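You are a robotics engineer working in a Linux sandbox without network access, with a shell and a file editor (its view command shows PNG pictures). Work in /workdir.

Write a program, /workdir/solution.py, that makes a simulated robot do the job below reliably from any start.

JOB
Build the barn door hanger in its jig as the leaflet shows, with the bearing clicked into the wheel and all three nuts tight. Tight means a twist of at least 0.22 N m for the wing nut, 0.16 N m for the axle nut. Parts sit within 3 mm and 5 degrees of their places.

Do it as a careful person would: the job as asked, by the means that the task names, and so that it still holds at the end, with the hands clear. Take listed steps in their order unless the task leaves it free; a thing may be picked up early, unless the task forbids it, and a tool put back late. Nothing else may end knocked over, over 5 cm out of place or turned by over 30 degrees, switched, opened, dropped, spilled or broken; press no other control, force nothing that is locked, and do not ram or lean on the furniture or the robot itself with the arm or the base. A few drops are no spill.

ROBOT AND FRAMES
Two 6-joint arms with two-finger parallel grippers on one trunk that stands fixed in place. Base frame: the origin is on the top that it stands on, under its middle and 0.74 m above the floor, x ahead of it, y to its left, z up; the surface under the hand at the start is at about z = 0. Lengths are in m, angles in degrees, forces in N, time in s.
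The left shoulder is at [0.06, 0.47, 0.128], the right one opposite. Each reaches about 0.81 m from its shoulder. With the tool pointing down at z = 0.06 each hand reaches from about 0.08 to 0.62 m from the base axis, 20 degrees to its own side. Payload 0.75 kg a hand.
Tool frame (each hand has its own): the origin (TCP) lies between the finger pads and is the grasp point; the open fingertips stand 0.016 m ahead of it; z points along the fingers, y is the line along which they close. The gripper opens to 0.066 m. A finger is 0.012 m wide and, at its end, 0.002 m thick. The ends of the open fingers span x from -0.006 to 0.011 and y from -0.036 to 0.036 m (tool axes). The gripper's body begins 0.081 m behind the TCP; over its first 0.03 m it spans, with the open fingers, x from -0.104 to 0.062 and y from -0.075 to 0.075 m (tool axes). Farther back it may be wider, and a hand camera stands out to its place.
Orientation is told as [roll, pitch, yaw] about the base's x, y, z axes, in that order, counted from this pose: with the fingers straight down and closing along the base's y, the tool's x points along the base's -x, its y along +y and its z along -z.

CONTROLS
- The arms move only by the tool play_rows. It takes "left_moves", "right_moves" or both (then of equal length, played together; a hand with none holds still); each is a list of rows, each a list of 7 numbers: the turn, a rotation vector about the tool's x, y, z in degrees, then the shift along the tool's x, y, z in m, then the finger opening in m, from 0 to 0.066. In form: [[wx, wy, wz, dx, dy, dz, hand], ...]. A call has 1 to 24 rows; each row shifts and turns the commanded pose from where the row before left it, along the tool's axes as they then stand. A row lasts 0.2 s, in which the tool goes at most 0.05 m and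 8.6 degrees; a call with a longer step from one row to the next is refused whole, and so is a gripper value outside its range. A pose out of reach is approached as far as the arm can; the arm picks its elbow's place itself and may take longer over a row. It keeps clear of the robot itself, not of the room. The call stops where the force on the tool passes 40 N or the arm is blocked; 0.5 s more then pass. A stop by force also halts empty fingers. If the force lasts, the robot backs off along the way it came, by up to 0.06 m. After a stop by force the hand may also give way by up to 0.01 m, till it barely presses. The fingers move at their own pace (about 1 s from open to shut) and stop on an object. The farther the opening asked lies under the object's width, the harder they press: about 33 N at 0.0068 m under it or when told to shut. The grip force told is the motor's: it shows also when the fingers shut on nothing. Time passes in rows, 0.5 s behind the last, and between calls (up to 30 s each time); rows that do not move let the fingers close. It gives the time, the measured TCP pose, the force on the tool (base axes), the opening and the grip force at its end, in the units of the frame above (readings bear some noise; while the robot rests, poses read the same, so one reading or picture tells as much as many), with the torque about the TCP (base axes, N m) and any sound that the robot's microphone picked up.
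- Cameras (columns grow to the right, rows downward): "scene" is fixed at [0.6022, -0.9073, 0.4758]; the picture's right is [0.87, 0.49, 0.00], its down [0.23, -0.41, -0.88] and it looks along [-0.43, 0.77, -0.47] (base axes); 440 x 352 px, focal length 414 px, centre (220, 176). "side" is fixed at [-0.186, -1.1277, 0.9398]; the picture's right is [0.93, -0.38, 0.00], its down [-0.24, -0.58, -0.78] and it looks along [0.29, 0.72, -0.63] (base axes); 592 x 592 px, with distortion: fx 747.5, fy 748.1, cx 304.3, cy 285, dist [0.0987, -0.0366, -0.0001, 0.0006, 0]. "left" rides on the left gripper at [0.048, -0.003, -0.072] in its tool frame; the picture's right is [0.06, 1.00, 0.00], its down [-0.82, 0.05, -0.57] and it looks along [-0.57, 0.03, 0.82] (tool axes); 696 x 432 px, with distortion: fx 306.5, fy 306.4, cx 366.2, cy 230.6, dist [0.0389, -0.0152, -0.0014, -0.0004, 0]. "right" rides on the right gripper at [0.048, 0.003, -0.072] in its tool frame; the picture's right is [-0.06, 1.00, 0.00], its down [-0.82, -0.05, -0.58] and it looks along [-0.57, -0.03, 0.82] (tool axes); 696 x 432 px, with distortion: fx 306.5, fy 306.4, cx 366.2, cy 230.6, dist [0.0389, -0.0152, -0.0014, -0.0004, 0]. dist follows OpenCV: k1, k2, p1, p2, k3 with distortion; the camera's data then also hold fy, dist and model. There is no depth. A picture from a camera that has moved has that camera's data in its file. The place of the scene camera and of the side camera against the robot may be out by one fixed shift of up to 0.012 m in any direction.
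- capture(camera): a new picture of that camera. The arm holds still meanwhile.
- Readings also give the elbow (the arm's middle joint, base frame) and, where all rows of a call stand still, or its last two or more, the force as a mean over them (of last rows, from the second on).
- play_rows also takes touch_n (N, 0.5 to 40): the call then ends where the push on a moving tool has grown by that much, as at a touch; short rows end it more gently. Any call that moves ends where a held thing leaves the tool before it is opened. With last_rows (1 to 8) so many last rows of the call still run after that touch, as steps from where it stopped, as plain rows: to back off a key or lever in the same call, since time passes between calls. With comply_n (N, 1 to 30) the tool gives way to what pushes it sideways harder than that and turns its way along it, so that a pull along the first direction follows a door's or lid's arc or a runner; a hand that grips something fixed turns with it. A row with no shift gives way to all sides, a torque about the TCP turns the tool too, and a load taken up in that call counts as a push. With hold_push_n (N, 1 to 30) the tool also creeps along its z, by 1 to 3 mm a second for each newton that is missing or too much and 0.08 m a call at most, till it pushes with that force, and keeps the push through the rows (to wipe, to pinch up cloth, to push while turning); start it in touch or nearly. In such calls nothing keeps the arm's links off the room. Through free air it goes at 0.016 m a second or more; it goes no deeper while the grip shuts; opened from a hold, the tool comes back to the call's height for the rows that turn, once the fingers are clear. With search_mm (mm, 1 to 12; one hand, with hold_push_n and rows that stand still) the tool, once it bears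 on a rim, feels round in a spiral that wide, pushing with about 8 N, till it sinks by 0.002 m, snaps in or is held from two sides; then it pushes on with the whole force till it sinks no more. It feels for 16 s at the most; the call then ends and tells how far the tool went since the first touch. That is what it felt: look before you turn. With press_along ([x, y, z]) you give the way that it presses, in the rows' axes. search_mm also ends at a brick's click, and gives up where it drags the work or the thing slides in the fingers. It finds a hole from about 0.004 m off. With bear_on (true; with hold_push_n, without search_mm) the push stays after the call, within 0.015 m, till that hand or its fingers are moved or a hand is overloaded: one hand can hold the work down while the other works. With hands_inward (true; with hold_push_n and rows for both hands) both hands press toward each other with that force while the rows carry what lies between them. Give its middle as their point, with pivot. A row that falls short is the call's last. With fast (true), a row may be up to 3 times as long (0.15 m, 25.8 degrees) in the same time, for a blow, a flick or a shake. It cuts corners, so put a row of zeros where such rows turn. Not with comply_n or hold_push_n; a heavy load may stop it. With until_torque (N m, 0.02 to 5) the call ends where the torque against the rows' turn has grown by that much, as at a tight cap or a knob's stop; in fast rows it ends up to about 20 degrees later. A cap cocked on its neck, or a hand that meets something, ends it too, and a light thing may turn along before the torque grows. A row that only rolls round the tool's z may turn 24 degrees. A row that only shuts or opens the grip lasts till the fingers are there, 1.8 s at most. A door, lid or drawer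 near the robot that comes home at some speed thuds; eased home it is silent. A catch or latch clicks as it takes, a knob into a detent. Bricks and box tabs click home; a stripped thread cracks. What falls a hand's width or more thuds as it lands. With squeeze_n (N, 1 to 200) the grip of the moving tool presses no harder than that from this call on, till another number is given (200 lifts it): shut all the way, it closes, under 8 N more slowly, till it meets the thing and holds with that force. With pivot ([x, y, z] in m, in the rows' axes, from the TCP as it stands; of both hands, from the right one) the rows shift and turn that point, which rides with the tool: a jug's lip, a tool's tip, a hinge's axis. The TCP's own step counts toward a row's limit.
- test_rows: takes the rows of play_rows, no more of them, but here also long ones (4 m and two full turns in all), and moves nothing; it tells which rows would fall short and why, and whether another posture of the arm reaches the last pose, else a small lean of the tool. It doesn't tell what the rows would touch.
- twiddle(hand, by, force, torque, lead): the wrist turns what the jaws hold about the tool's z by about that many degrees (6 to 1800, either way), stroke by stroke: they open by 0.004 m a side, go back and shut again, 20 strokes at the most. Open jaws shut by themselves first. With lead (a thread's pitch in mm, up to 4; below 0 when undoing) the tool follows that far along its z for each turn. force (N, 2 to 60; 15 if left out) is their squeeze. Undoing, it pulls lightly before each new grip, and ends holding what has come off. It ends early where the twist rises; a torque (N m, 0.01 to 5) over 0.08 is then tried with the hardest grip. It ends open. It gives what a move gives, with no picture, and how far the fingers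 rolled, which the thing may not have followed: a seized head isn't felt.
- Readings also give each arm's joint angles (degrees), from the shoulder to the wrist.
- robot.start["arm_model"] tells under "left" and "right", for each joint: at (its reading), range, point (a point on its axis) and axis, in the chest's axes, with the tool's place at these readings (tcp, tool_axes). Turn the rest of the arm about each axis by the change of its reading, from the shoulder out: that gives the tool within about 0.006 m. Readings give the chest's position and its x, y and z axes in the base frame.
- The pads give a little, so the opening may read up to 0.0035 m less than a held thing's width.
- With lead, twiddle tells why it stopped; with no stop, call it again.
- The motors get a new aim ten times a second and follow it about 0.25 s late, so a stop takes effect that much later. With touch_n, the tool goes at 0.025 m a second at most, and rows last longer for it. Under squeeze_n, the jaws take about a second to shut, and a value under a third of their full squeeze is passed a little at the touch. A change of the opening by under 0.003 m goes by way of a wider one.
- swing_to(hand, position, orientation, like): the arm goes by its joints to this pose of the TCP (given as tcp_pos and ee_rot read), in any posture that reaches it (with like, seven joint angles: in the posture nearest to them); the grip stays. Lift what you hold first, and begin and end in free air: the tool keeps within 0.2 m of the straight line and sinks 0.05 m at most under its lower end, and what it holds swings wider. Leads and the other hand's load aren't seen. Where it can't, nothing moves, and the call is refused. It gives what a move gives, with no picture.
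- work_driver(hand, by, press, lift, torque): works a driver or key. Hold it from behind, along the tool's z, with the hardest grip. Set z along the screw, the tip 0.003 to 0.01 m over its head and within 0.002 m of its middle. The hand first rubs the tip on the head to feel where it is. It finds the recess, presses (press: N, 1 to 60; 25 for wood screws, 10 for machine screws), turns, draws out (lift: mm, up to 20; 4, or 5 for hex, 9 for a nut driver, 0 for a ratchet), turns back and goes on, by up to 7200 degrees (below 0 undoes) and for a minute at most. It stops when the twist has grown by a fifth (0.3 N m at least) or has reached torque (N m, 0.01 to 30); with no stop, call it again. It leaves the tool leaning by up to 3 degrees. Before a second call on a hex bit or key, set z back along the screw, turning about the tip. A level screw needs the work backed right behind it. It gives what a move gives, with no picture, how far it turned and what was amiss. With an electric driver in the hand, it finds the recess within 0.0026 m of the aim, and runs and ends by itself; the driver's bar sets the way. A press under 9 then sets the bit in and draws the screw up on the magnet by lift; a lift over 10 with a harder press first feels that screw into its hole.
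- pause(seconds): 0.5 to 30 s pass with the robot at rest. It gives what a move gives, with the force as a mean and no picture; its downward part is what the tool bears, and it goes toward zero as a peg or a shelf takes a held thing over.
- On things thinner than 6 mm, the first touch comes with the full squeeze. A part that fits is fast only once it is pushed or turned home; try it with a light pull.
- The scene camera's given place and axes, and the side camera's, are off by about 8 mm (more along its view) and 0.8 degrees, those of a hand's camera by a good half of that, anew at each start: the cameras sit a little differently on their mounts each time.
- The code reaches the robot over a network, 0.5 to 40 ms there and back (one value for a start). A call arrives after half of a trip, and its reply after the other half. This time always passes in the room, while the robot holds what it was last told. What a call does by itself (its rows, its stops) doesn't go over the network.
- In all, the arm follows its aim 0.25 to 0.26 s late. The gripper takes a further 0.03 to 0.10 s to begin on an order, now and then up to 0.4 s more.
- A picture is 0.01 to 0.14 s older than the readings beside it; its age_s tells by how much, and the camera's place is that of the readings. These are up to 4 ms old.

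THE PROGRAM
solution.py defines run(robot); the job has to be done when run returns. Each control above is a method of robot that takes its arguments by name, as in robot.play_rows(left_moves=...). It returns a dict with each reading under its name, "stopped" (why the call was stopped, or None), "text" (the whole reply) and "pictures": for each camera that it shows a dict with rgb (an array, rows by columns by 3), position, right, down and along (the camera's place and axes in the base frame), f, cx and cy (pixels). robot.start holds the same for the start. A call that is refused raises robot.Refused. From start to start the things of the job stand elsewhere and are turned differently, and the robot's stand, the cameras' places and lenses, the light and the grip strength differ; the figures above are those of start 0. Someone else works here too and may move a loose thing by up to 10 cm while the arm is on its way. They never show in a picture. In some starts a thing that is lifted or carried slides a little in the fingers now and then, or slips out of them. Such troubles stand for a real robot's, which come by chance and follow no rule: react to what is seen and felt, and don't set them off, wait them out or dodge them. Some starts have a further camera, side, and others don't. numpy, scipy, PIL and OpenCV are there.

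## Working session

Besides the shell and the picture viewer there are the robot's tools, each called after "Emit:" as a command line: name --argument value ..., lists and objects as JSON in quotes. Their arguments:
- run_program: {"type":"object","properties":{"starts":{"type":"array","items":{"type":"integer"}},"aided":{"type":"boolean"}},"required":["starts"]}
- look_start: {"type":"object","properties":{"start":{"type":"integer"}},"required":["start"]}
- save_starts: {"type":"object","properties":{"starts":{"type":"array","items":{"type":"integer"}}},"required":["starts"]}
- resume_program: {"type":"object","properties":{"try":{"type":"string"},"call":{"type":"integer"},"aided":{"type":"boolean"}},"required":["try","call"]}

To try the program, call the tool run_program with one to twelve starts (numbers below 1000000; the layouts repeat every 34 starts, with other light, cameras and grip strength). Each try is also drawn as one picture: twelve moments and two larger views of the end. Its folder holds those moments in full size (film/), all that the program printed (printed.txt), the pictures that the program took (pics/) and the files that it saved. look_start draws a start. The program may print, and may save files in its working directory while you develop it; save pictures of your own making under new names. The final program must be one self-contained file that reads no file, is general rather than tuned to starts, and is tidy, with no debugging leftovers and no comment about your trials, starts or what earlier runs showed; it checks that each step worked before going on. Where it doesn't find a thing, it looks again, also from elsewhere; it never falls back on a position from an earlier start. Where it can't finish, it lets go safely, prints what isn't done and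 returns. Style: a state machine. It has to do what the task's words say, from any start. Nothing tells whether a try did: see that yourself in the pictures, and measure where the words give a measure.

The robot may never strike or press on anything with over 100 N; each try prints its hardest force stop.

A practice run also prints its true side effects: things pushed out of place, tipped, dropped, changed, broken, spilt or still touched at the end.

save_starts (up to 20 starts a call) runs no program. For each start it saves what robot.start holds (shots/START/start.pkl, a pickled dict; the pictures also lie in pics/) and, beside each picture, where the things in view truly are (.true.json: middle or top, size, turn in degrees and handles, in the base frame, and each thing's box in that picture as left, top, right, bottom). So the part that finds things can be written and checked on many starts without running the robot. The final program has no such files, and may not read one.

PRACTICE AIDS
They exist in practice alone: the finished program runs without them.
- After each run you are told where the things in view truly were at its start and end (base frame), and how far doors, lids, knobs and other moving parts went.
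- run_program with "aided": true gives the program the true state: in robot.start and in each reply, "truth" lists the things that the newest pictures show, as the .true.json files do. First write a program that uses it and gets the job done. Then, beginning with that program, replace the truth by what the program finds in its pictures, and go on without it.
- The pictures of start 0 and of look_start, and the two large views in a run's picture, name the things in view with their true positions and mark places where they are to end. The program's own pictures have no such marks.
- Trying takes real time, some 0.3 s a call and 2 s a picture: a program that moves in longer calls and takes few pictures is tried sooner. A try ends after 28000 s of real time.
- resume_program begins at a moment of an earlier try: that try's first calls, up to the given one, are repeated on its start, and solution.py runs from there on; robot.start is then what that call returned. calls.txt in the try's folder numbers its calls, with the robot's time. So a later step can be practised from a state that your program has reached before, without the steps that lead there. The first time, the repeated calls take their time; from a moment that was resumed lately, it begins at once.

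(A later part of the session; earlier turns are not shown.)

```bash
cd /workdir && cat src/70_job*
```

```text
# ----------------------------------------------------------------- the job

class State(Enum):
    SURVEY = auto()         # photograph the whole bench
    CALIBRATE = auto()      # find the jig and the arms' errors
    TAKE_STOCK = auto()     # find the loose parts in the survey
    CHOOSE = auto()         # choose a part, an arm and a grasp
    APPROACH = auto()       # look at the part from close by
    SEARCH = auto()         # look round for a part that is not where it was
    GRASP = auto()
    RELAY = auto()          # set the part down where it can be taken up better
    AIM = auto()            # measure the stud and the held part
    INSERT = auto()
    SCREW = auto()
    TIGHTEN = auto()
    RELEASE = auto()
    CHECK = auto()          # see whether the part has reached its seat
    CLICK = auto()          # press the bearing home
    REGRIP = auto()         # take hold of a part that is on its stud
    RECOVER = auto()
    FINISH = auto()
    DONE = auto()


class Hopeless(Exception):
    """The job cannot be finished."""


class Job:
    """The state machine. Each state is a method of its name that returns the next state."""

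    VISITS = {State.SURVEY: 4, State.APPROACH: 16, State.AIM: 10, State.CLICK: 4, State.REGRIP: 4, State.RECOVER: 12}

    def __init__(self, robot):
        self.robot = robot
        self.arms = [Arm(robot, side) for side in ("left", "right")]
        self.room = Room(self.arms)
        self.calibration = None
        self.views = []
        self.done = self.room.mounted
        self.visits = Counter()
        self.step = STEPS[0]    # the step whose part is being handled
        self.part = None        # the loose part in question
        self.plan = None        # the option being carried out
        self.hold = None        # the held part's pose in the tool's frame
        self.place = None       # where the part sits on top of its studs
        self.on_stud = False    # whether the hand is down at a stud
        self.turns, self.tight = 0.0, False
        self.lost_at = None
        for arm in self.arms:
            picture = robot.start["pictures"][arm.side]
            arm.mount, _ = fit_mount(picture, inv(arm.told) @ camera_pose(picture), arm.opening)

    @property
    def to_do(self):
        return STEPS[len(self.done):]

    def run(self, state=State.SURVEY):
        while state is not State.DONE:
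            try:
                self.visits[state] += 1
                if self.visits[state] > self.VISITS.get(state, np.inf):
                    raise Hopeless(f"too many tries to {state.name.lower()}")
                state = getattr(self, state.name.lower())()
            except (Trouble, self.robot.Refused) as trouble:
                print(f"{state.name.lower()}: {trouble}")
                state = State.RECOVER
            except Hopeless as reason:
                print(f"giving up at the {self.step.name}: {reason}")
                state = State.FINISH

    # Moving about

    def park(self, arm):
        polar = arm.polar(arm.pose)
        rest = arm.from_polar(-10 * DEG * arm.inward, 0.27, 0.32, np.clip(polar[3], -90 * DEG, 90 * DEG))
        if norm(rest[:3, 3] - arm.pose[:3, 3]) > 0.06:
            arm.follow(self.room.route(arm, rest))

    def use(self, arm):
        """Gets the other arm out of this one's way."""
        if arm is not self.arm:
            self.park(self.arm)
            self.arm = arm

    def route(self, arm, goal):
        if self.hold is None:
            return self.room.route(arm, goal)
        kind = self.step.kind
        return self.room.route(arm, goal, kind.balls(self.hold), arm.pose[2, 3] - self.underside(), kind.radius)

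    def first_allowed(self, options, poses_of=lambda option: [option.pose]):
        """The best option whose poses, and the way to them, are free of the robot itself."""
        for option in options[:12]:
            self.use(option.arm)
            first, *rest = poses_of(option)
            if option.arm.allows(self.route(option.arm, first) + rest):
                return option
        return None

    def travel(self, arm, goal):
        self.use(arm)
        arm.follow(self.route(arm, goal), 0.045 if self.hold is None else 0.03)
        if norm(arm.pose[:3, 3] - goal[:3, 3]) > 25 * MM:
            raise Trouble("the arm fell short of its goal")

    def look_at(self, target, distance, yaw, arms):
        """A picture of a point by whichever of the arms sees it best; None if none does."""
        option = self.first_allowed(ranked(option for arm in arms
                                           for option in viewpoints(self.room, arm, target, distance, yaw(arm))))
        if option is None:
            return None
        option.arm.grip = OPEN
        self.travel(option.arm, option.pose)
        return self.arm.look()

    # Getting to know the bench

    def survey(self):
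        def station(arm, heading):
            return arm.from_polar(heading * arm.inward, 0.29, 0.32, -90 * DEG * arm.inward, -15 * DEG * arm.inward)

        headings = (np.arange(9) * 18 - 10 + 6 * (self.visits[State.SURVEY] % 3 - 1)) * DEG
        for arm in self.arms:
            arm.grip = 0.0
            arm.follow([station(arm, arm.heading(arm.pose) * arm.inward), station(arm, headings[0])], 0.045)
        self.views = []
        for arm in self.arms:
            views = []
            for heading in headings[::-1]:
                arm.follow([station(arm, heading)], 0.045)
                views.append(arm.look())
            arm.bench = bench_colour(views)
            self.views += views
        return State.TAKE_STOCK if self.calibration else State.CALIBRATE

    def calibrate(self):
        view, self.room.jig = find_jig(self.views)
        self.room.chart(self.views)
        calibration = Calibration(self.arms, self.room.jig)
        for arm in sorted(self.arms, key=lambda one: one is not view.arm):
            for distance, share, turn in ((0.26, 0, 90), (0.26, 0.5, -90), (0.18, 1, 0), (0.17, 1, 90)):
                jig = calibration.jig
                end = min((STUDS[0].x, STUDS[2].x), key=lambda x: arm.stretch(jig @ shift(x) @ FINGERS_DOWN))
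                along = arm.heading(jig) + wrap(yaw_of(jig) - arm.heading(jig), np.pi)
                view = self.look_at(carry(jig, [share * end, 0, STRAP_TOP]), distance,
                                    lambda one: along + turn * DEG * one.inward, [arm])
                if view is not None:
                    self.sight_jig(calibration, view)
        if len(calibration.sightings) < 3:
            return State.SURVEY
        for view in self.views:
            view.arm.correct(view)
            if view.shows(view.project(carry(calibration.jig, JIG_EDGES[:, :3]))).mean() > 0.5:
                self.sight_jig(calibration, view)
        self.calibration = calibration
        return State.TAKE_STOCK

    def sight_jig(self, calibration, view):
        found = fit_jig(view, align_jig(view, calibration.jig, 70 * MM, 8 * DEG)[1])
        if not calibration.sightings:
            found = fit_jig(view, right_way_round(view, found.pose))
        if found.support > 0.4:
            calibration.add(view, found)
            calibration.solve()
            self.room.jig = calibration.jig

    def take_stock(self):
        for view in self.views:
            view.arm.correct(view)
        self.room.chart(self.views)
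        self.room.parts = find_parts(self.views, self.room, [step.kind for step in self.to_do])
        return State.CHOOSE

    # Fetching a part

    def choose(self):
        if not self.to_do:
            return State.FINISH
        in_the_way = [part for part in self.room.parts if not self.done and self.room.under_stile(part)][:1]
        self.step = next(step for step in self.to_do if not in_the_way or step.kind is in_the_way[0].kind)
        choices = [(self.first_allowed(picks(self.room, self.step, part),
                                       lambda option: [option.pose @ shift(z=-HOVER), option.pose]), part)
                   for part in in_the_way or self.room.parts if part.kind is self.step.kind]
        choices = [(option, part) for option, part in choices if option]
        if not choices:
            self.park(self.arm)
            return State.SURVEY
        self.plan, self.part = min(choices, key=lambda choice: choice[0].cost)
        return State.APPROACH

    def approach(self):
        arm, part = self.plan.arm, self.part
        arm.grip = OPEN
        self.travel(arm, self.plan.pose @ shift(z=-HOVER))
        pose = find_close(arm.look(), part)
        if pose is None:
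            self.room.parts.remove(part)
            self.room.phantoms.append(part)
            self.lost_at = part.pose[:3, 3]
            return State.SEARCH
        grasp = pose @ inv(part.pose) @ self.plan.pose
        part.pose = pose
        if (apart(grasp, self.plan.pose) > 12 * MM or abs(yaw_of(inv(grasp) @ self.plan.pose)) > 12 * DEG
                or not arm.allows([grasp])):
            return State.CHOOSE
        self.plan.pose = grasp
        return State.GRASP

    def search(self):
        wanted = [step.kind for step in self.to_do]
        for turn in (0, 90 * DEG, -90 * DEG):
            view = self.look_at(self.lost_at * [1, 1, 0], 0.34, lambda arm: arm.heading(make_pose(self.lost_at)) + turn,
                                self.arms)
            found = find_parts([view], self.room, wanted) if view else []
            new = [part for part in found if part.kind is self.step.kind
                   and all(apart(part.pose, known.pose) > 15 * MM for known in self.room.parts)]
            if new:
                self.room.parts += new
                break
        return State.CHOOSE

    def grasp(self):
        arm, part, kind = self.arm, self.part, self.part.kind
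        above = shift(z=kind.height - kind.tip + 10 * MM) @ self.plan.pose
        self.room.misses.append(self.plan.pose)
        arm.grip = opening_round(kind.girth(inv(self.plan.pose) @ part.pose))
        arm.move(above)
        arm.settle(above[:3, 3])
        if not arm.sink(self.plan.pose[:3, 3]):
            arm.ease()
        if norm(arm.pose[:3, 3] - self.plan.pose[:3, 3]) > 4.5 * MM:
            raise Trouble(f"the fingers did not get down round the {kind.name}")
        self.close_on(part.pose)
        self.room.misses.pop()
        self.room.parts.remove(part)
        arm.move(arm.pose @ shift(z=-HOVER), 0.02)
        self.measure_hold()
        return self.onward()

    def onward(self):
        return State.AIM if self.step is self.to_do[0] else State.RELAY

    def close_on(self, pose):
        """Shuts the fingers on the part; a little higher if they meet what it lies on."""
        arm, kind, opening = self.arm, self.step.kind, self.arm.grip
        width = kind.girth(inv(arm.pose) @ pose)
        arm.set_grip(0)
        for _ in range(3):
            if arm.opening > width + 2 * MM:
                arm.set_grip(opening)
                arm.nudge([0, 0, 1.2 * MM])
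                arm.set_grip(0)
        if not arm.holds(width):
            raise Trouble(f"the fingers closed to {arm.opening / MM:.0f} mm, not on the {kind.name}")
        self.hold = inv(arm.pose) @ pose
        self.hold[1, 3] = 0

    def holding(self):
        return self.hold is not None and self.arm.holds(self.step.kind.girth(self.hold))

    def measure_hold(self):
        """Finds how the part lies between the fingers; returns the picture with the part masked."""
        arm, kind = self.arm, self.step.kind
        view = arm.look()
        if not self.holding():
            raise Trouble(f"the {kind.name} has slipped")
        found = refine_held(view, kind, arm.pose, self.hold)
        if found.support > 0.3:
            self.hold = inv(arm.pose) @ found.pose
        view.hide_solid(carry(arm.pose @ self.hold, kind.solid()))
        return view

    def relay(self):
        arm, kind = self.arm, self.step.kind
        plan = self.first_allowed(relays(self.room, arm, self.step, self.hold),
                                  lambda option: [shift(z=25 * MM) @ option.pose, option.pose])
        if plan is None:
            raise Hopeless("there is no place to set it down")
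        self.travel(arm, shift(z=25 * MM) @ plan.pose)
        if not arm.sink(plan.pose[:3, 3] - [0, 0, 3 * MM], load=3):
            arm.ease()
        self.room.parts.append(Part(kind, levelled(arm.pose @ self.hold, 0)))
        self.hold = None
        arm.set_grip(opening_round(arm.opening))
        arm.rise(HOVER)
        return State.CHOOSE

    # Mounting it

    def aim(self):
        arm, step = self.arm, self.step

        def poses_of(option):
            rolled = [option.pose @ spin(roll) for roll in np.linspace(0, option.stroke, 1 + int(option.stroke * 1.5))]
            return [option.outlook] + rolled

        self.plan = self.first_allowed(mounts(self.room, arm, step, self.hold), poses_of)
        if self.plan is None or (self.plan.cost > RELAY_COST and not self.visits[State.RELAY]):
            return State.RELAY
        self.travel(arm, self.plan.outlook)
        jig = sight_studs(self.measure_hold(), self.room.jig, step, self.done)
        if jig is None:
            raise Trouble("the stud does not show")
        self.place = levelled(jig @ shift(step.x, 0, step.top), step.top)
        turn = 0 if step.kind is STILE else yaw_of(inv(self.place) @ self.plan.pose @ self.hold)
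        self.plan.pose = self.place @ spin(turn) @ inv(self.hold)
        arm.move(shift(z=17 * MM) @ self.plan.pose)
        arm.move(shift(z=11 * MM) @ self.plan.pose)
        return State.INSERT

    def underside(self):
        return (self.arm.pose @ self.hold)[2, 3]

    def insert(self):
        arm, step = self.arm, self.step
        arm.sink(self.plan.pose[:3, 3] - [0, 0, 5 * MM], gently=8 * MM)
        if self.underside() > step.top - 3.5 * MM:
            down = arm.pose[:3, :3].T @ [0, 0, -1]
            arm.play([arm.shift_row()] * 2, hold_push_n=8, search_mm=4, press_along=down.tolist())
        if self.underside() > step.top - 3.5 * MM or apart(arm.pose @ self.hold, self.place) > 6 * MM:
            arm.rise(step.top + 20 * MM - self.underside())
            return State.RELAY if self.visits[State.INSERT] % 3 == 0 else State.AIM
        self.on_stud, self.turns, self.tight = True, 0.0, False
        return self.lower()

    def lower(self):
        arm, step = self.arm, self.step
        goal = arm.pose[:3, 3] + [0, 0, step.let_go - self.underside()]
        if step.lead:
            if arm.push < 8:
                arm.sink(goal, stride=1.3 * MM, steer=0.3 * MM)
            return State.SCREW
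        if not arm.sink(goal, stride=6 * MM, load=8, steer=0.4 * MM):
            arm.ease()
        return State.RELEASE

    def roll(self, angle, each=22.5 * DEG, **options):
        """Turns the held nut down its thread; tells whether its twist has stopped that."""
        arm, count = self.arm, int(np.ceil(angle / each - 0.01))
        row = [0, 0, angle / count / DEG, 0, 0, self.step.lead * angle / count / (2 * np.pi), arm.grip]
        before = arm.joints[5]
        stopped = arm.play([row] * count, **options)
        self.turns += (arm.joints[5] - before) / TURN
        if stopped and "torque" not in stopped and "blocked" not in stopped:
            raise Trouble(stopped)
        return bool(stopped)

    def rolled(self):
        """How far the wrist has come from the outset of its stroke."""
        return self.arm.joints[5] - self.arm.joints_for(self.plan.pose)[5]

    def roll_back(self, underside, most=np.inf):
        """Lets go of the nut, rolls the wrist back and takes hold again at the nut's height."""
        arm, kind = self.arm, self.step.kind
        period = np.pi if kind is WING_NUT else 30 * DEG
        angle = min(most, int((self.rolled() + 5 * DEG) / period) * period)
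        arm.grip = 2 * kind.radius + 10 * MM
        count = max(1, int(np.ceil(angle / (22.5 * DEG) - 0.01)))
        arm.play_through([arm.shift_row()] + [[0, 0, -angle / count / DEG, 0, 0, 0, arm.grip]] * count)
        arm.settle(np.r_[self.place[:2, 3] - kind.ahead * arm.pose[:2, 0], underside + kind.tip + FINGERTIP])
        arm.set_grip(0)
        if not self.holding():
            raise Trouble(f"the fingers closed to {arm.opening / MM:.0f} mm, not on the {kind.name}")

    def screw(self):
        """Runs the nut down, stroke by stroke, till its twist rises on the seat."""
        arm, step = self.arm, self.step
        end = self.plan.stroke - (20 * DEG if step.kind is WING_NUT else 0)
        outset, first, before = arm.pose, self.underside(), self.turns
        for _ in range(int(10 * TURN / min(end, np.pi))):
            if self.roll(max(end - self.rolled(), 10 * DEG), until_torque=0.15) and self.turns > FEWEST_TURNS:
                return State.TIGHTEN
            if apart(arm.pose, outset) > 7 * MM or self.turns > before + 8:
                break
            if self.turns < before + 1.1 * end / TURN:
                arm.ease(3.5 * MM)
            self.roll_back(max(step.seat, first - step.lead * (self.turns - before)))
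        raise Trouble(f"the {step.name} does not run down")

    def tighten(self):
        step, stroke = self.step, self.plan.stroke
        for _ in range(3):
            if self.rolled() > stroke - 45 * DEG:
                self.roll_back(step.seat, np.pi)
            self.tight = self.roll(np.clip(stroke - self.rolled(), 10 * DEG, 60 * DEG), 3 * DEG, until_torque=step.twist)
            if self.tight:
                break
        return State.RELEASE

    def release(self):
        arm, step = self.arm, self.step
        self.hold = None
        arm.set_grip(opening_round(step.kind.width))
        arm.rise(step.top + FINGERTIP + 14 * MM - arm.pose[2, 3])
        self.on_stud = False
        return State.CHECK

    def check(self):
        arm, step = self.arm, self.step
        arm.grip = OPEN
        upright = shift(z=12 * MM) @ arm.from_polar(*arm.polar(arm.pose)[:4]) @ shift(20 * MM)
        as_it_is = shift(z=12 * MM) @ arm.pose @ shift(20 * MM)
        self.travel(arm, upright if awkwardness(self.room, arm, upright) < 1.5 else as_it_is)
        view = arm.look()
        jig = sight_studs(view, self.room.jig, step, self.done + [step])
        jig = self.room.jig if jig is None else jig
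        found = find_on_stud(view, jig, step)
        if found is None:
            self.lost_at = carry(jig, [step.x, 0, 0])
            return State.SEARCH
        height = min((inv(jig) @ found.pose)[2, 3], step.top - 3 * MM)
        self.place = levelled(jig @ shift(step.x, 0, step.top), step.top)
        self.part = Part(step.kind, levelled(found.pose, height))
        high = height > step.seat + 4 * MM
        if step.kind is BEARING and "snap" not in arm.heard:
            stuck = height > step.seat + 9 * MM or (high and self.visits[State.CLICK] > self.visits[State.REGRIP])
            return State.REGRIP if stuck else State.CLICK
        if not self.tight if step.lead else high:
            return State.REGRIP
        print(f"{step.name}: done")
        self.done.append(step)
        self.turns = 0.0
        self.visits.clear()
        self.room.phantoms.clear()
        self.room.misses.clear()
        return State.CHOOSE

    def plan_upright(self):
        """Chooses a pose for the empty hand, upright over the part on its stud."""
        part = Part(self.step.kind, self.room.jig)
        holds = [inv(grasp_pose(part, turn, 0)) @ part.pose for turn in (0, np.pi)]
        self.plan = self.first_allowed([option for arm in sorted(self.arms, key=lambda one: one is not self.arm)
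                                        for option in ranked(option for hold in holds
                                                             for option in mounts(self.room, arm, self.step, hold))[:6]])
        if self.plan is None:
            raise Hopeless("no hand gets over its stud")

    def come_over_stud(self, tool):
        over = shift(z=self.step.top + FINGERTIP + 8 * MM - tool[2, 3]) @ tool
        self.travel(self.arm, shift(z=8 * MM) @ over)
        self.arm.move(over)
        self.on_stud = True

    def click(self):
        """Presses the bearing down with both fingertips, one on each side of the axle."""
        self.plan_upright()
        arm, step = self.arm, self.step
        tool = (make_pose(self.part.pose[:3, 3] * [1, 1, 0], self.plan.pose[:3, :3])
                @ shift(-3.5 * MM, 0, -step.seat - step.kind.height - FINGERTIP))
        arm.grip = 24 * MM
        self.come_over_stud(tool)
        arm.sink(tool[:3, 3] + [0, 0, 9 * MM])
        arm.sink(tool[:3, 3] - [0, 0, 5 * MM], stride=1.5 * MM, load=4 + 6 * self.visits[State.CLICK], steer=0.3 * MM)
        arm.rise(step.top + FINGERTIP + 14 * MM - arm.pose[2, 3])
        self.on_stud = False
        return State.CHECK

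    def regrip(self):
        self.plan_upright()
        arm, step, part = self.arm, self.step, self.part
        turn = yaw_of(inv(part.pose) @ self.plan.pose @ FINGERS_DOWN)
        if step.kind in (STILE, WING_NUT):
            turn = np.pi * np.floor(turn / np.pi + 0.1)
        tool = grasp_pose(part, turn, 0)
        arm.grip = opening_round(step.kind.width)
        self.come_over_stud(tool)
        if not arm.sink(tool[:3, 3]):
            arm.ease()
        self.close_on(part.pose)
        return self.lower()

    # When things go wrong, and the end

    def recover(self):
        arm = self.arm
        arm.play([arm.shift_row()])
        if self.on_stud:
            return State.RELEASE
        if self.holding():
            arm.rise(20 * MM)
            return self.onward()
        lost = self.hold is not None
        self.hold, self.tight, self.lost_at = None, False, arm.pose[:3, 3]
        arm.set_grip(max(arm.grip, opening_round(arm.opening) * (arm.grip == 0)))
        arm.rise(min(HOVER, 0.11 - arm.pose[2, 3]))
        if not self.calibration:
            return State.SURVEY
        if lost:
            return State.CHECK if apart(arm.pose, self.room.jig @ shift(self.step.x)) < 40 * MM else State.SEARCH
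        return State.CHOOSE

    def finish(self):
        try:
            if self.hold is not None and not self.on_stud:
                self.relay()
            elif self.on_stud:
                self.release()
            self.park(self.arm)
        except (Trouble, Hopeless, self.robot.Refused) as trouble:
            print(f"finish: {trouble}")
        missing = [step.name for step in self.to_do]
        print("not done: " + ", ".join(missing) if missing else "the hanger is built")
        return State.DONE


def run(robot):
    Job(robot).run()
```

```bash
cd /workdir && cat src/50_arm* src/60_room*
```

```text
# -------------------------------------------------------------------- arms

class Trouble(Exception):
    """A step did not go as planned."""


OPEN = 0.066


class Arm:
    """One arm with its camera. Poses are true ones: the readings with the joints' errors taken out."""

    ERROR_DOUBT = np.r_[np.array([1.5, 1, 1, 3, 2, 2, 0.4, 0.4]) * DEG, 1.5 * MM]

    def __init__(self, robot, side):
        self.robot, self.side = robot, side
        self.inward = 1 if side == "right" else -1
        self.shoulder = np.array(robot.start["arm_model"][side]["point"][1]) + robot.start["chest position"]
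        self.errors = np.zeros(9)
        self.mount = None
        self.grip = OPEN
        self.slack = np.zeros(6)
        self.heard = ""
        self.bench = None
        self.read(robot.start)
        self.command = self.command_for(self.joints)

    def read(self, reply):
        self.reply = {key: value for key, value in reply.items() if key != "pictures"}
        turn = Rotation.from_euler("xyz", self.reading("ee_rot"), degrees=True).as_matrix()
        self.told = make_pose(self.reading("tcp_pos"), turn) @ FINGERS_DOWN
        self.joints = inverse(self.shoulder, self.told)

    def reading(self, name):
        return np.array(self.reply[f"{self.side}_{name}"], float)

    @property
    def opening(self):
        return float(self.reading("opening"))

    @property
    def push(self):
        return self.reading("contact_force")[2]

    @property
    def pose(self):
        return self.true_pose(self.joints, self.errors)

    @staticmethod
    def joint_errors(joints, errors):
        """Fixed offsets of the six joints, and the sag of shoulder and elbow."""
        forearm = np.sin(joints[1] + joints[2])
        return errors[:6] + [0, errors[6] * (0.7 * np.sin(joints[1] + 0.2) + 0.5 * forearm), errors[7] * forearm, 0, 0, 0]

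    def true_pose(self, joints, errors):
        return shift(z=errors[8]) @ forward(self.shoulder, joints + self.joint_errors(joints, errors))

    def joints_for(self, pose):
        joints = inverse(self.shoulder, shift(z=-self.errors[8]) @ pose)
        return joints - self.joint_errors(joints - self.errors[:6], self.errors)

    def stretch(self, pose):
        """Distance of the wrist from the shoulder."""
        return norm(pose[:3, 3] - pose[:3, 2] * HAND - self.shoulder)

    def heading(self, pose):
        offset = pose[:2, 3] - self.shoulder[:2]
        return np.arctan2(offset[1], offset[0])

    def polar(self, pose):
        """A tool pose as heading and radius about the shoulder, height, roll, and lean about two axes."""
        local = spin(-self.heading(pose)) @ shift(*-self.shoulder[:2]) @ pose @ FINGERS_DOWN
        lean = np.cross([0, 0, 1], local[:3, 2]) / np.sinc(lean_of(local) / np.pi)
        roll = -yaw_of(from_step([0, 0, 0, *-lean]) @ local)
        return np.array([self.heading(pose), local[0, 3], local[2, 3], roll, *lean[:2]])

    def from_polar(self, heading, radius, z, roll=0.0, lean_x=0.0, lean_y=0.0):
        return (shift(*self.shoulder[:2]) @ spin(heading) @ from_step([radius, 0, z, lean_x, lean_y, 0])
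                @ spin(-roll) @ FINGERS_DOWN)

    def reach(self, joints):
        return norm(forward(self.shoulder, joints)[:2, 3] - self.shoulder[:2])

    def command_for(self, joints):
        """The commanded pose under which the arm's weight brings it to rest at these joint readings."""
        droop = np.array([0, 2.7 * self.reach(joints), 0.5 * np.sin(joints[1] + joints[2]), 0, 0.1, 0]) * DEG
        return forward(self.shoulder, joints - droop)

    def friction_band(self, joints):
        """How far each joint's command must lead before the joint moves."""
        return np.array([0.2, 0.05 + 1.25 * self.reach(joints), 0.4, 0.15, 0.08, 0.15]) * DEG

    def rows(self, poses):
        rows = []
        for before, after in zip(poses, poses[1:]):
            step = to_step(inv(before) @ after)
            if norm(step[:3]) > 0.049 or norm(step[3:]) > 8.5 * DEG:
                rows += self.rows([before, before @ from_step(step / 2), after])
            else:
                rows.append([*(step[3:] / DEG), *step[:3], self.grip])
        return rows

    def allows(self, poses):
        """Asks the robot whether the arm gets through these poses without meeting the robot itself."""
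        some = [poses[i] for i in np.unique(np.linspace(0, len(poses) - 1, 22).round().astype(int))]
        aims = [self.command] + [self.command_for(self.joints_for(pose)) for pose in some]
        steps = [to_step(inv(before) @ after) for before, after in zip(aims, aims[1:])]
        rows = np.array([[*(step[3:] / DEG), *step[:3], self.grip] for step in steps]).tolist()
        return "every row is in reach" in self.robot.test_rows(**{f"{self.side}_moves": rows})["text"]

    def play(self, rows, **options):
        """Plays rows; returns why they were stopped, if they were."""
        for first in range(0, len(rows), 24):
            some = np.array(rows[first:first + 24], float)
            self.read(self.robot.play_rows(**{f"{self.side}_moves": some.tolist()}, **options))
            self.heard += str(self.reply.get("heard") or "")
            for row in some:
                self.command = self.command @ from_step([*row[3:6], *row[:3] * DEG])
            if self.reply["stopped"] or "hold_push_n" in options or "out of reach" in self.reply["text"]:
                self.command, self.slack = self.command_for(self.joints), np.zeros(6)
                return self.reply["stopped"]
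        return None

    def play_through(self, rows, **options):
        stopped = self.play(rows, **options)
        if stopped:
            raise Trouble(stopped)

    def shift_row(self, change=(0, 0, 0)):
        """A row that shifts the command by a vector given in the base's axes."""
        return [0, 0, 0, *(self.pose[:3, :3].T @ change), self.grip]

    def follow(self, poses, pace=0.04):
        """Moves through poses, each joint's aim leading by its friction. Short moves keep any further lead."""
        way = [self.joints] + [self.joints_for(pose) for pose in poses]
        further = wrap(inverse(self.shoulder, self.command)
                       - inverse(self.shoulder, self.command_for(self.joints + self.slack))) * (len(poses) < 5)
        aims, lead = [self.command], self.slack
        for before, after in zip(way, way[1:]):
            lead = np.where(abs(after - before) > 0.04 * DEG, np.sign(after - before) * self.friction_band(after), lead)
            step = to_step(inv(forward(self.shoulder, before)) @ forward(self.shoulder, after))
            turn = max(norm(step[3:]), abs(after - before).max() / 2)
            count = int(max(norm(step[:3]) / pace, turn / (7.8 * DEG))) + 1
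            aims += [self.command_for(joints + lead + further) for joints in np.linspace(before, after, count + 1)[1:]]
        self.play_through(self.rows(aims))
        band, last = self.friction_band(self.joints), self.joints - way[-2]
        rest = np.clip(lead + way[-1] - self.joints, -band, band)
        self.slack = np.where(abs(last) > 0.15 * DEG, np.sign(last) * band, rest)

    def move(self, pose, pace=0.03):
        """Moves the tool in a straight line."""
        start = self.pose
        step = to_step(inv(start) @ pose)
        count = int(max(norm(step[:3]) / 0.03, norm(step[3:]) / (15 * DEG))) + 1
        self.follow([start @ from_step(step * k / count) for k in range(1, count + 1)], pace)

    def rise(self, height, pace=0.02):
        if height > 1 * MM:
            self.move(shift(z=height) @ self.pose, pace)

    def nudge(self, change):
        """Shifts the tool a little without turning its command, allowing for the slack of each joint."""
        start, band = self.joints, self.friction_band(self.joints)
        slope = np.array([to_step(inv(self.told) @ forward(self.shoulder, start + d))
                          for d in np.eye(6) * 1e-6]).T / 1e-6
        per_shift = inv(slope)[:, :3]
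        wanted = self.pose[:3, :3].T @ change
        aim = wanted.copy()
        for _ in range(40):
            lead = self.slack + per_shift @ aim
            aim += 0.5 * (wanted - slope[:3] @ (lead - np.clip(lead, -band, band)))
        aim = wanted + np.clip(aim - wanted, -14 * MM, 14 * MM)
        self.play_through([[0, 0, 0, *aim, self.grip]])
        self.slack = np.clip(self.slack + per_shift @ aim - (self.joints - start), -band, band)

    def settle(self, place):
        """Nudges the tool through free air till it is at a place."""
        for _ in range(5):
            miss = place - self.pose[:3, 3]
            if abs(miss).max() < 1.3 * MM:
                return
            self.nudge(np.clip(0.7 * miss, -4 * MM, 4 * MM))

    def sink(self, place, stride=8 * MM, gently=0.0, load=5, steer=2 * MM):
        """Goes on down to a place in ever smaller steps, steering sideways; False if something bears it first."""
        free = self.push
        for count in range(40):
            miss = place - self.pose[:3, 3]
            if miss[2] > -0.6 * MM:
                return True
            drop = np.clip(-0.5 * (miss[2] + gently), 1.2 * MM, stride)
            self.nudge(np.r_[np.clip(0.75 * miss[:2], -steer, steer), -drop])
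            if count < 2 and (place - self.pose[:3, 3] - miss)[2] > 0.75 * drop:
                free = max(free, self.push)
            if self.push > max(free, 3) + load:
                return False
        return False

    def ease(self, distance=2.5 * MM):
        """Takes the push off by raising the command; the joints' friction keeps the tool where it is."""
        self.play_through([self.shift_row([0, 0, distance])])

        self.grip = float(np.clip(opening, 0, OPEN))
        self.play([self.shift_row()] * 2)

    def holds(self, width):
        return self.grip == 0 and -4 * MM < self.opening - width < 2 * MM

    def look(self):
        """A picture of this hand's camera, taken at rest, with the fingers masked."""
        self.play([self.shift_row()])
        picture = self.robot.capture(camera=self.side)["pictures"][self.side]
        view = View(picture, self.pose @ self.mount)
        view.arm, view.joints = self, self.joints
        hide_fingers(view, self.pose, self.opening)
        return view

    def correct(self, view):
        """Gives an earlier picture the camera pose that the newest calibration makes of it."""
        view.pose = self.true_pose(view.joints, self.errors) @ self.mount


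class Calibration:
    """Finds the jig's pose and both arms' joint errors from all sightings of the jig."""

    def __init__(self, arms, jig):
        self.arms, self.jig, self.sightings = arms, jig, []

    def add(self, view, found):
        """Notes a fit of the jig in a picture."""
        noise = np.diag(doubt(0.5, 0.5, 0.12, 0.12)**2)
        spread = inv(found.information + np.diag(doubt(100, 100, 30, 30)**-2)) + noise
        if not self.sightings:
            self.jig = levelled(found.pose, 0)
        seen = view.arm.mount @ inv(view.pose) @ found.pose
        self.sightings.append((view.arm, view.joints, seen, np.linalg.cholesky(inv(spread)).T))

    def solve(self):
        def unpack(values):
            errors = {arm: values[3 + 9 * i:12 + 9 * i] for i, arm in enumerate(self.arms)}
            return shift(*values[:2]) @ spin(values[2]), errors

        def misses(values):
            jig, errors = unpack(values)
            return np.array([scale @ to_step(inv(arm.true_pose(joints, errors[arm]) @ seen) @ jig)
                             for arm, joints, seen, scale in self.sightings])

        values = np.concatenate([self.jig[:2, 3], [yaw_of(self.jig)]] + [arm.errors for arm in self.arms])
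        prior = np.r_[0, 0, 0, np.tile(Arm.ERROR_DOUBT**-2, len(self.arms))]
        error = misses(values)
        slope = np.array([(misses(values + d) - error).ravel() for d in np.eye(len(values)) * 1e-6]).T / 1e-6
        for tolerance in (1e6, 100, 10, 4, 4):
            weight = np.repeat(1 / (1 + (error**2).mean(1) / tolerance), 6)
            values = values - np.linalg.solve(slope.T @ (slope * weight[:, None]) + np.diag(prior),
                                              slope.T @ (weight * error.ravel()) + prior * values)
            error = misses(values)
        self.jig, errors = unpack(values)
        for arm in self.arms:
            arm.errors = errors[arm]
        return np.sqrt((error**2).mean(1))
# ------------------------------------------------- the room and ways in it

POLE = np.array([[0.005, 0, 0.03], [-0.17, 0, 0.5]])
HAND_BALLS = np.array([[0, 0, -0.04, 0.04], [0, 0.04, -0.1, 0.037], [0, -0.04, -0.1, 0.037], [0.03, 0, -0.095, 0.033],
                       [-0.093, 0, -0.12, 0.035], [0, 0, -0.17, 0.04], [0, 0, -0.22, 0.04]])
NO_LOAD = np.zeros((0, 4))
KNUCKLES = np.array([[0, 0.019, -0.038], [0, -0.019, -0.038]])
LONGEST_STRETCH = 0.596
TALL = 0.28                 # nothing on the bench stands higher
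HOVER = 40 * MM
RELAY_COST = 4
MAP_HALF, MAP_STEP = 0.9, 0.01


class Room:
    """What is known of the bench: the jig, the loose parts, and where something tall may stand."""

    def __init__(self, arms):
        self.arms = arms
        self.jig = None
        self.parts = []
        self.phantoms = []      # where a close look has found no such part
        self.misses = []        # tool poses of grasps that have failed
        self.mounted = []       # the steps that are done
        self.bare = self.open = None

    def chart(self, views):
        """Maps the distance to anything that is not bare bench, and to any large patch of that."""
        def distances(blocked):
            outside, inside = (cv2.distanceTransform(np.uint8(mask), cv2.DIST_L2, 5) for mask in (~blocked, blocked))
            return (outside - inside) * MAP_STEP

        covered = ~np.any([bare_bench(view, np.eye(4), MAP_HALF, MAP_STEP) for view in views], 0)
        x, y = np.meshgrid(span(MAP_HALF, MAP_STEP), span(MAP_HALF, MAP_STEP))
        cells = np.stack([x, y, 0 * x], -1)
        known = (gap_to_box(self.jig, JIG_HALF, cells) < 0.03) | (norm(cells, axis=-1) < 0.1)
        for arm in self.arms:
            known |= norm((cells - arm.shoulder)[..., :2], axis=-1) < 0.14
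        disc = cv2.getStructuringElement(cv2.MORPH_ELLIPSE, (9, 9))
        self.bare = distances(covered)
        self.open = distances(cv2.morphologyEx(np.uint8(covered & ~known), cv2.MORPH_OPEN, disc) > 0)

    @staticmethod
    def read_map(chart, points):
        return lookup(chart, (points[:, :2] + MAP_HALF) / MAP_STEP)

    def risk(self, pose, load=NO_LOAD):
        """How near a hand at this pose and its load come to the pole, the arms' feet, tall things and the bench."""
        balls = np.vstack([HAND_BALLS, load])
        centres, radii, knuckles = carry(pose, balls[:, :3]), balls[:, 3], carry(pose, KNUCKLES)
        pole = gap_to_rod(*POLE, centres) - np.interp(centres[:, 2], [0.06, 0.14], [0.05, 0.028]) - radii
        tall = np.maximum(self.read_map(self.open, centres), centres[:, 2] - TALL) - radii
        low = centres[:, 2] - radii - 0.05 * (gap_to_box(self.jig, JIG_HALF, centres) < 0.02)
        gaps = [pole - 0.03, np.maximum(tall, -0.05) / 2, low[1:len(HAND_BALLS)] - 0.035]
        for arm in self.arms:
            gaps.append(gap_to_rod(arm.shoulder * [1, 1, 0], arm.shoulder, centres) - 0.06 - radii)
            gaps.append(2.5 * (norm((knuckles - arm.shoulder)[:, :2], axis=1) + 0.41 * knuckles[:, 2] - 0.171))
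        return np.square(np.minimum(np.concatenate(gaps), 0) / 0.015).sum()

    def gaps(self, points, skip=None):
        """Level distance of points from the jig and the loose parts."""
        boxes = [(self.jig, BOARD), (self.jig, (JIG_HALF[0], 12 * MM))]
        boxes += [(self.jig @ shift(step.x), STILE_HALF) for step in self.mounted[:1]]
        boxes += [(part.pose, BLOCK_HALF if part.kind is WASHER else part.kind.half)
                  for part in self.parts if part is not skip]
        return np.min([gap_to_box(pose, half, points) for pose, half in boxes], 0)

    def under_stile(self, part):
        """Whether the mounted stile would overhang a part or leave the fingers no room beside it."""
        points = carry(part.pose, part.kind.solid())
        return part.kind is not STILE and gap_to_box(self.jig @ shift(STEPS[0].x), STILE_HALF, points).min() < 15 * MM

    def surface(self, point):
        """Height of what a loose part would lie on."""
        layers = [(self.jig, BOARD, 12 * MM), (self.jig, FRAME, STRAP_TOP)]
        layers += [(self.jig @ shift(step.x), STILE_HALF, step.seat + STILE.height) for step in self.mounted[:1]]
        return max([0] + [z for pose, half, z in layers if gap_to_box(pose, half, point) < 0])

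    def resting_place(self, view, point, kind):
        """Pose of a part whose face is seen in line with a point."""
        for z in (STRAP_TOP + STILE.height, STRAP_TOP, 12 * MM, RIDGE_TOP if kind is WASHER else 0):
            place = view.behind(point, z + kind.face)
            if self.surface(place) > z - 0.5 * MM:
                break
        return shift(*place[:2], z)

    def headroom(self, point, radius):
        """The height at which a thing of that radius passes over all that lies round a point."""
        gap = gap_to_box(self.jig, (0.115, 0), point) - radius
        return np.interp(gap, [0.04, 0.09], [80 * MM, 42 * MM])

    def route(self, arm, goal, load=NO_LOAD, hang=FINGERTIP, radius=0.05):
        """The safest poses that lead round the shoulder to a goal, for a tool with something hanging under it."""
        start, end = arm.polar(arm.pose), arm.polar(goal)
        ways = [self.way(arm, [start, end], hang, radius)]
        for swerve, via in ((0, 0.36), (0, 0.27), (0.25, 0.6), (-0.25, 0.6), (0.45, 0.6), (-0.45, 0.6)):
            corners = [np.r_[corner[0] + swerve, np.clip(corner[1], 0.22, via), corner[2:]] for corner in (start, end)]
            ways.append(self.way(arm, [start, *corners, end], hang, radius))
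        return min(ways, key=lambda way: max(self.risk(pose, load) for pose in way) + 0.01 * len(way)) + [goal]

    def way(self, arm, corners, hang, radius):
        scales = np.array([0.08, 0.038, 0.038, 7.5 * DEG, 6 * DEG, 6 * DEG])
        legs = [np.linspace(a, b, int((abs(b - a) / scales).max()) + 1, endpoint=False)
                for a, b in zip(corners, corners[1:])]
        poses = []
        for polar in np.vstack(legs + [corners[-1]]):
            polar[2] = max(polar[2], hang + self.headroom(arm.from_polar(*polar)[:3, 3], radius))
            while arm.stretch(arm.from_polar(*polar)) > LONGEST_STRETCH:
                polar[1] -= 2 * MM
            poses.append(arm.from_polar(*polar))
        return poses


@dataclass
class Option:
    """A tool pose for some purpose, and how awkward it is."""
    cost: float
    arm: Arm
    pose: np.ndarray
    stroke: float = 0.0         # how far the wrist may roll from it
    outlook: np.ndarray = None  # a pose beside it from which to look


def ranked(options):
    return sorted(options, key=lambda option: option.cost)


def awkwardness(room, arm, pose, load=NO_LOAD):
    """Infinite beyond the arm's reach; else it grows near obstacles, at full stretch and with the wrist's roll."""
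    joints, stretch = arm.joints_for(pose), arm.stretch(pose)
    if stretch > LONGEST_STRETCH or (joints < JOINT_LOW).any() or (joints > JOINT_HIGH).any():
        return np.inf
    return room.risk(pose, load) + (max(stretch - 0.57, 0) / 0.026)**2 + 0.08 * abs(joints[5])


def viewpoints(room, arm, target, distance, yaw):
    """Tool poses from which the hand's camera sees a point, as near to a distance and yaw as can be."""
    sight = np.array([-np.sin(17 * DEG), 0, np.cos(17 * DEG)])
    heading = arm.heading(make_pose(target))
    options = []
    for lean, turn, farther in product(np.arange(5) * 12 * DEG, span(180 * DEG, 30 * DEG), (0, 0.05, 0.12, 0.2)):
        pose = (make_pose(target) @ spin(heading) @ pitch(-lean) @ spin(yaw + turn - heading) @ FINGERS_DOWN
                @ make_pose(-arm.mount[:3, 3] - (distance + farther) * sight))
        if pose[2, 3] > 0.095:
            options.append(Option(awkwardness(room, arm, pose) + lean + abs(turn) + 6 * farther, arm, pose))
    return ranked(option for option in options if option.cost < 12)


def grasp_pose(part, turn, lean):
    """The tool round a part, turned against it and leaning about the line along which the fingers close."""
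    kind = part.kind
    return (part.pose @ shift(z=kind.tip + 3 * MM * abs(np.sin(lean))) @ spin(turn) @ FINGERS_DOWN @ pitch(lean)
            @ shift(-kind.ahead, 0, -FINGERTIP))


def opening_round(width):
    return min(OPEN, width + 13 * MM)


def grasps(room, arm, part):
    """Tool poses round a loose part. A wing nut that lies close by something can be taken from tip to tip."""
    kind = part.kind
    turns = np.arange(0, TURN, {STILE: np.pi, WING_NUT: np.pi / 2}.get(kind, 15 * DEG))

    def option(turn, lean):
        pose = grasp_pose(part, turn, lean)
        cost = max(awkwardness(room, arm, pose), awkwardness(room, arm, pose @ shift(z=-HOVER)))
        if cost == np.inf:
            return Option(cost, arm, pose)
        reach = opening_round(kind.girth(inv(pose) @ part.pose)) / 2
        fingers = lattice([-5 * MM, 11 * MM], [-reach - 7 * MM, -reach, reach, reach + 7 * MM], [FINGERTIP])
        crowding = np.interp(room.gaps(carry(pose, fingers), part).min() / MM, [-20, -3, 0, 8], [14, 6, 2, 0])
        askew = 3 * abs(wrap(turn, np.pi)) if part.pose[2, 3] == RIDGE_TOP else 0
        failed = sum(apart(pose, miss) < 15 * MM and abs(wrap(yaw_of(pose) - yaw_of(miss), np.pi)) < 10 * DEG
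                     for miss in room.misses)
        return Option(cost + crowding + askew + 2.5 * failed + 5 * abs(lean), arm, pose)

    return ranked(best for lean in span(40 * DEG, 10 * DEG)
                  for best in ranked(option(turn, lean) for turn in turns)[:4 if kind is WING_NUT else 2]
                  if best.cost < np.inf)


def outlook(room, arm, tool, kind, hold):
    """From a tool pose that has the held part on its studs, one from which the camera sees past the part."""
    rim = kind.width / 2 + 20 * MM * lean_of(hold)
    asides = [(-rim - 7 * MM, 0, 0), (-rim - 2 * MM, 0, 0.5)]
    if kind is STILE:
        along = carry(hold, [STILE_HOLES[0], 0, 0])[0] - 20 * MM
        asides = [(along, -60 * MM, 0), (along, 60 * MM, 0.1), (0, -60 * MM, 0.5), (0, 60 * MM, 0.6)]
    options = []
    for x, y, cost in asides:
        pose = shift(*tool[:2, :2] @ [x, y], 20 * MM) @ tool
        options.append(Option(cost + awkwardness(room, arm, pose, kind.balls(hold)), arm, pose))
    return ranked(options)[0]


def mounts(room, arm, step, hold):
    """Tool poses that bring a held part over its studs; for a nut, each is the outset of a stroke."""
    place = room.jig @ shift(step.x, 0, step.top)
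    if step.lead and (lean_of(hold) > 4 * DEG or step.kind.girth(hold) > step.kind.width):
        return []
    if step.kind is STILE:
        poses = [place @ inv(hold)]
    else:
        straight = arm.polar(place @ inv(hold))[3]
        poses = [place @ spin(straight - roll) @ inv(hold) for roll in span(160 * DEG, 10 * DEG)]
    costs = [awkwardness(room, arm, shift(z=12 * MM) @ pose) for pose in poses]
    strokes = {WING_NUT: [22], AXLE_NUT: [30, 24, 18, 12, 6]}.get(step.kind, [0])
    options = []
    for i, pose in enumerate(poses):
        if costs[i] < np.inf:
            look = outlook(room, arm, pose, step.kind, hold)
            options += [Option(max(look.cost, *costs[i:i + count + 1]) + 0.04 * (strokes[0] - count), arm, pose,
                               count * 10 * DEG, look.pose) for count in strokes if i + count < len(poses)]
    return ranked(option for option in options if option.cost < 12)


def picks(room, step, part):
    """Grasps of a part, each with the cost of mounting it or else of setting it down on the way."""
    options = []
    for arm in room.arms:
        for grasp in grasps(room, arm, part)[:10]:
            onward = mounts(room, arm, step, inv(grasp.pose) @ part.pose)
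            options.append(Option(grasp.cost + min([RELAY_COST] + [o.cost for o in onward[:1]]), arm, grasp.pose))
    return ranked(options)


def relays(room, arm, step, hold):
    """Tool poses that set a held part down on bare bench where it can be taken up well for its step."""
    kind, held = step.kind, arm.pose @ hold
    place = room.jig @ shift(step.x)
    taker = min(room.arms, key=lambda one: one.stretch(place @ FINGERS_DOWN))
    outline = lattice(span(kind.half[0], kind.half[0] / 4), span(kind.half[1], kind.half[1]), [0])
    options = []
    for x, y in lattice(span(0.6, 0.03), span(0.6, 0.03)):
        radius = norm([x, y] - taker.shoulder[:2])
        if not 0.2 < radius < 0.555 or norm([x, y] - arm.shoulder[:2]) > 0.7:
            continue
        for yaw in np.arange(12) * 30 * DEG:
            spot = shift(x, y) @ spin(yaw)
            points = carry(spot, outline)
            gap = min(room.gaps(points).min(), room.read_map(room.bare, points).min() + 0.01)
            if gap > 0.02 and (kind is STILE or gap_to_box(room.jig @ shift(STEPS[0].x), STILE_HALF, points).min() > 0.04):
                taking = min(awkwardness(room, taker, grasp_pose(Part(kind, spot), turn, 0)) for turn in (0, np.pi))
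                cost = (awkwardness(room, arm, shift(z=HOVER) @ spot @ inv(hold), kind.balls(hold)) + taking
                        + 0.03 / gap + 2 * apart(spot, held))
                options.append(Option(cost, arm, spot @ inv(hold)))
    best = ranked(option for option in options if option.cost < np.inf)[:12]
    for option in best:
        option.cost += min([20] + [pick.cost for pick in picks(room, step, Part(kind, option.pose @ hold))])
    return ranked(best)
```

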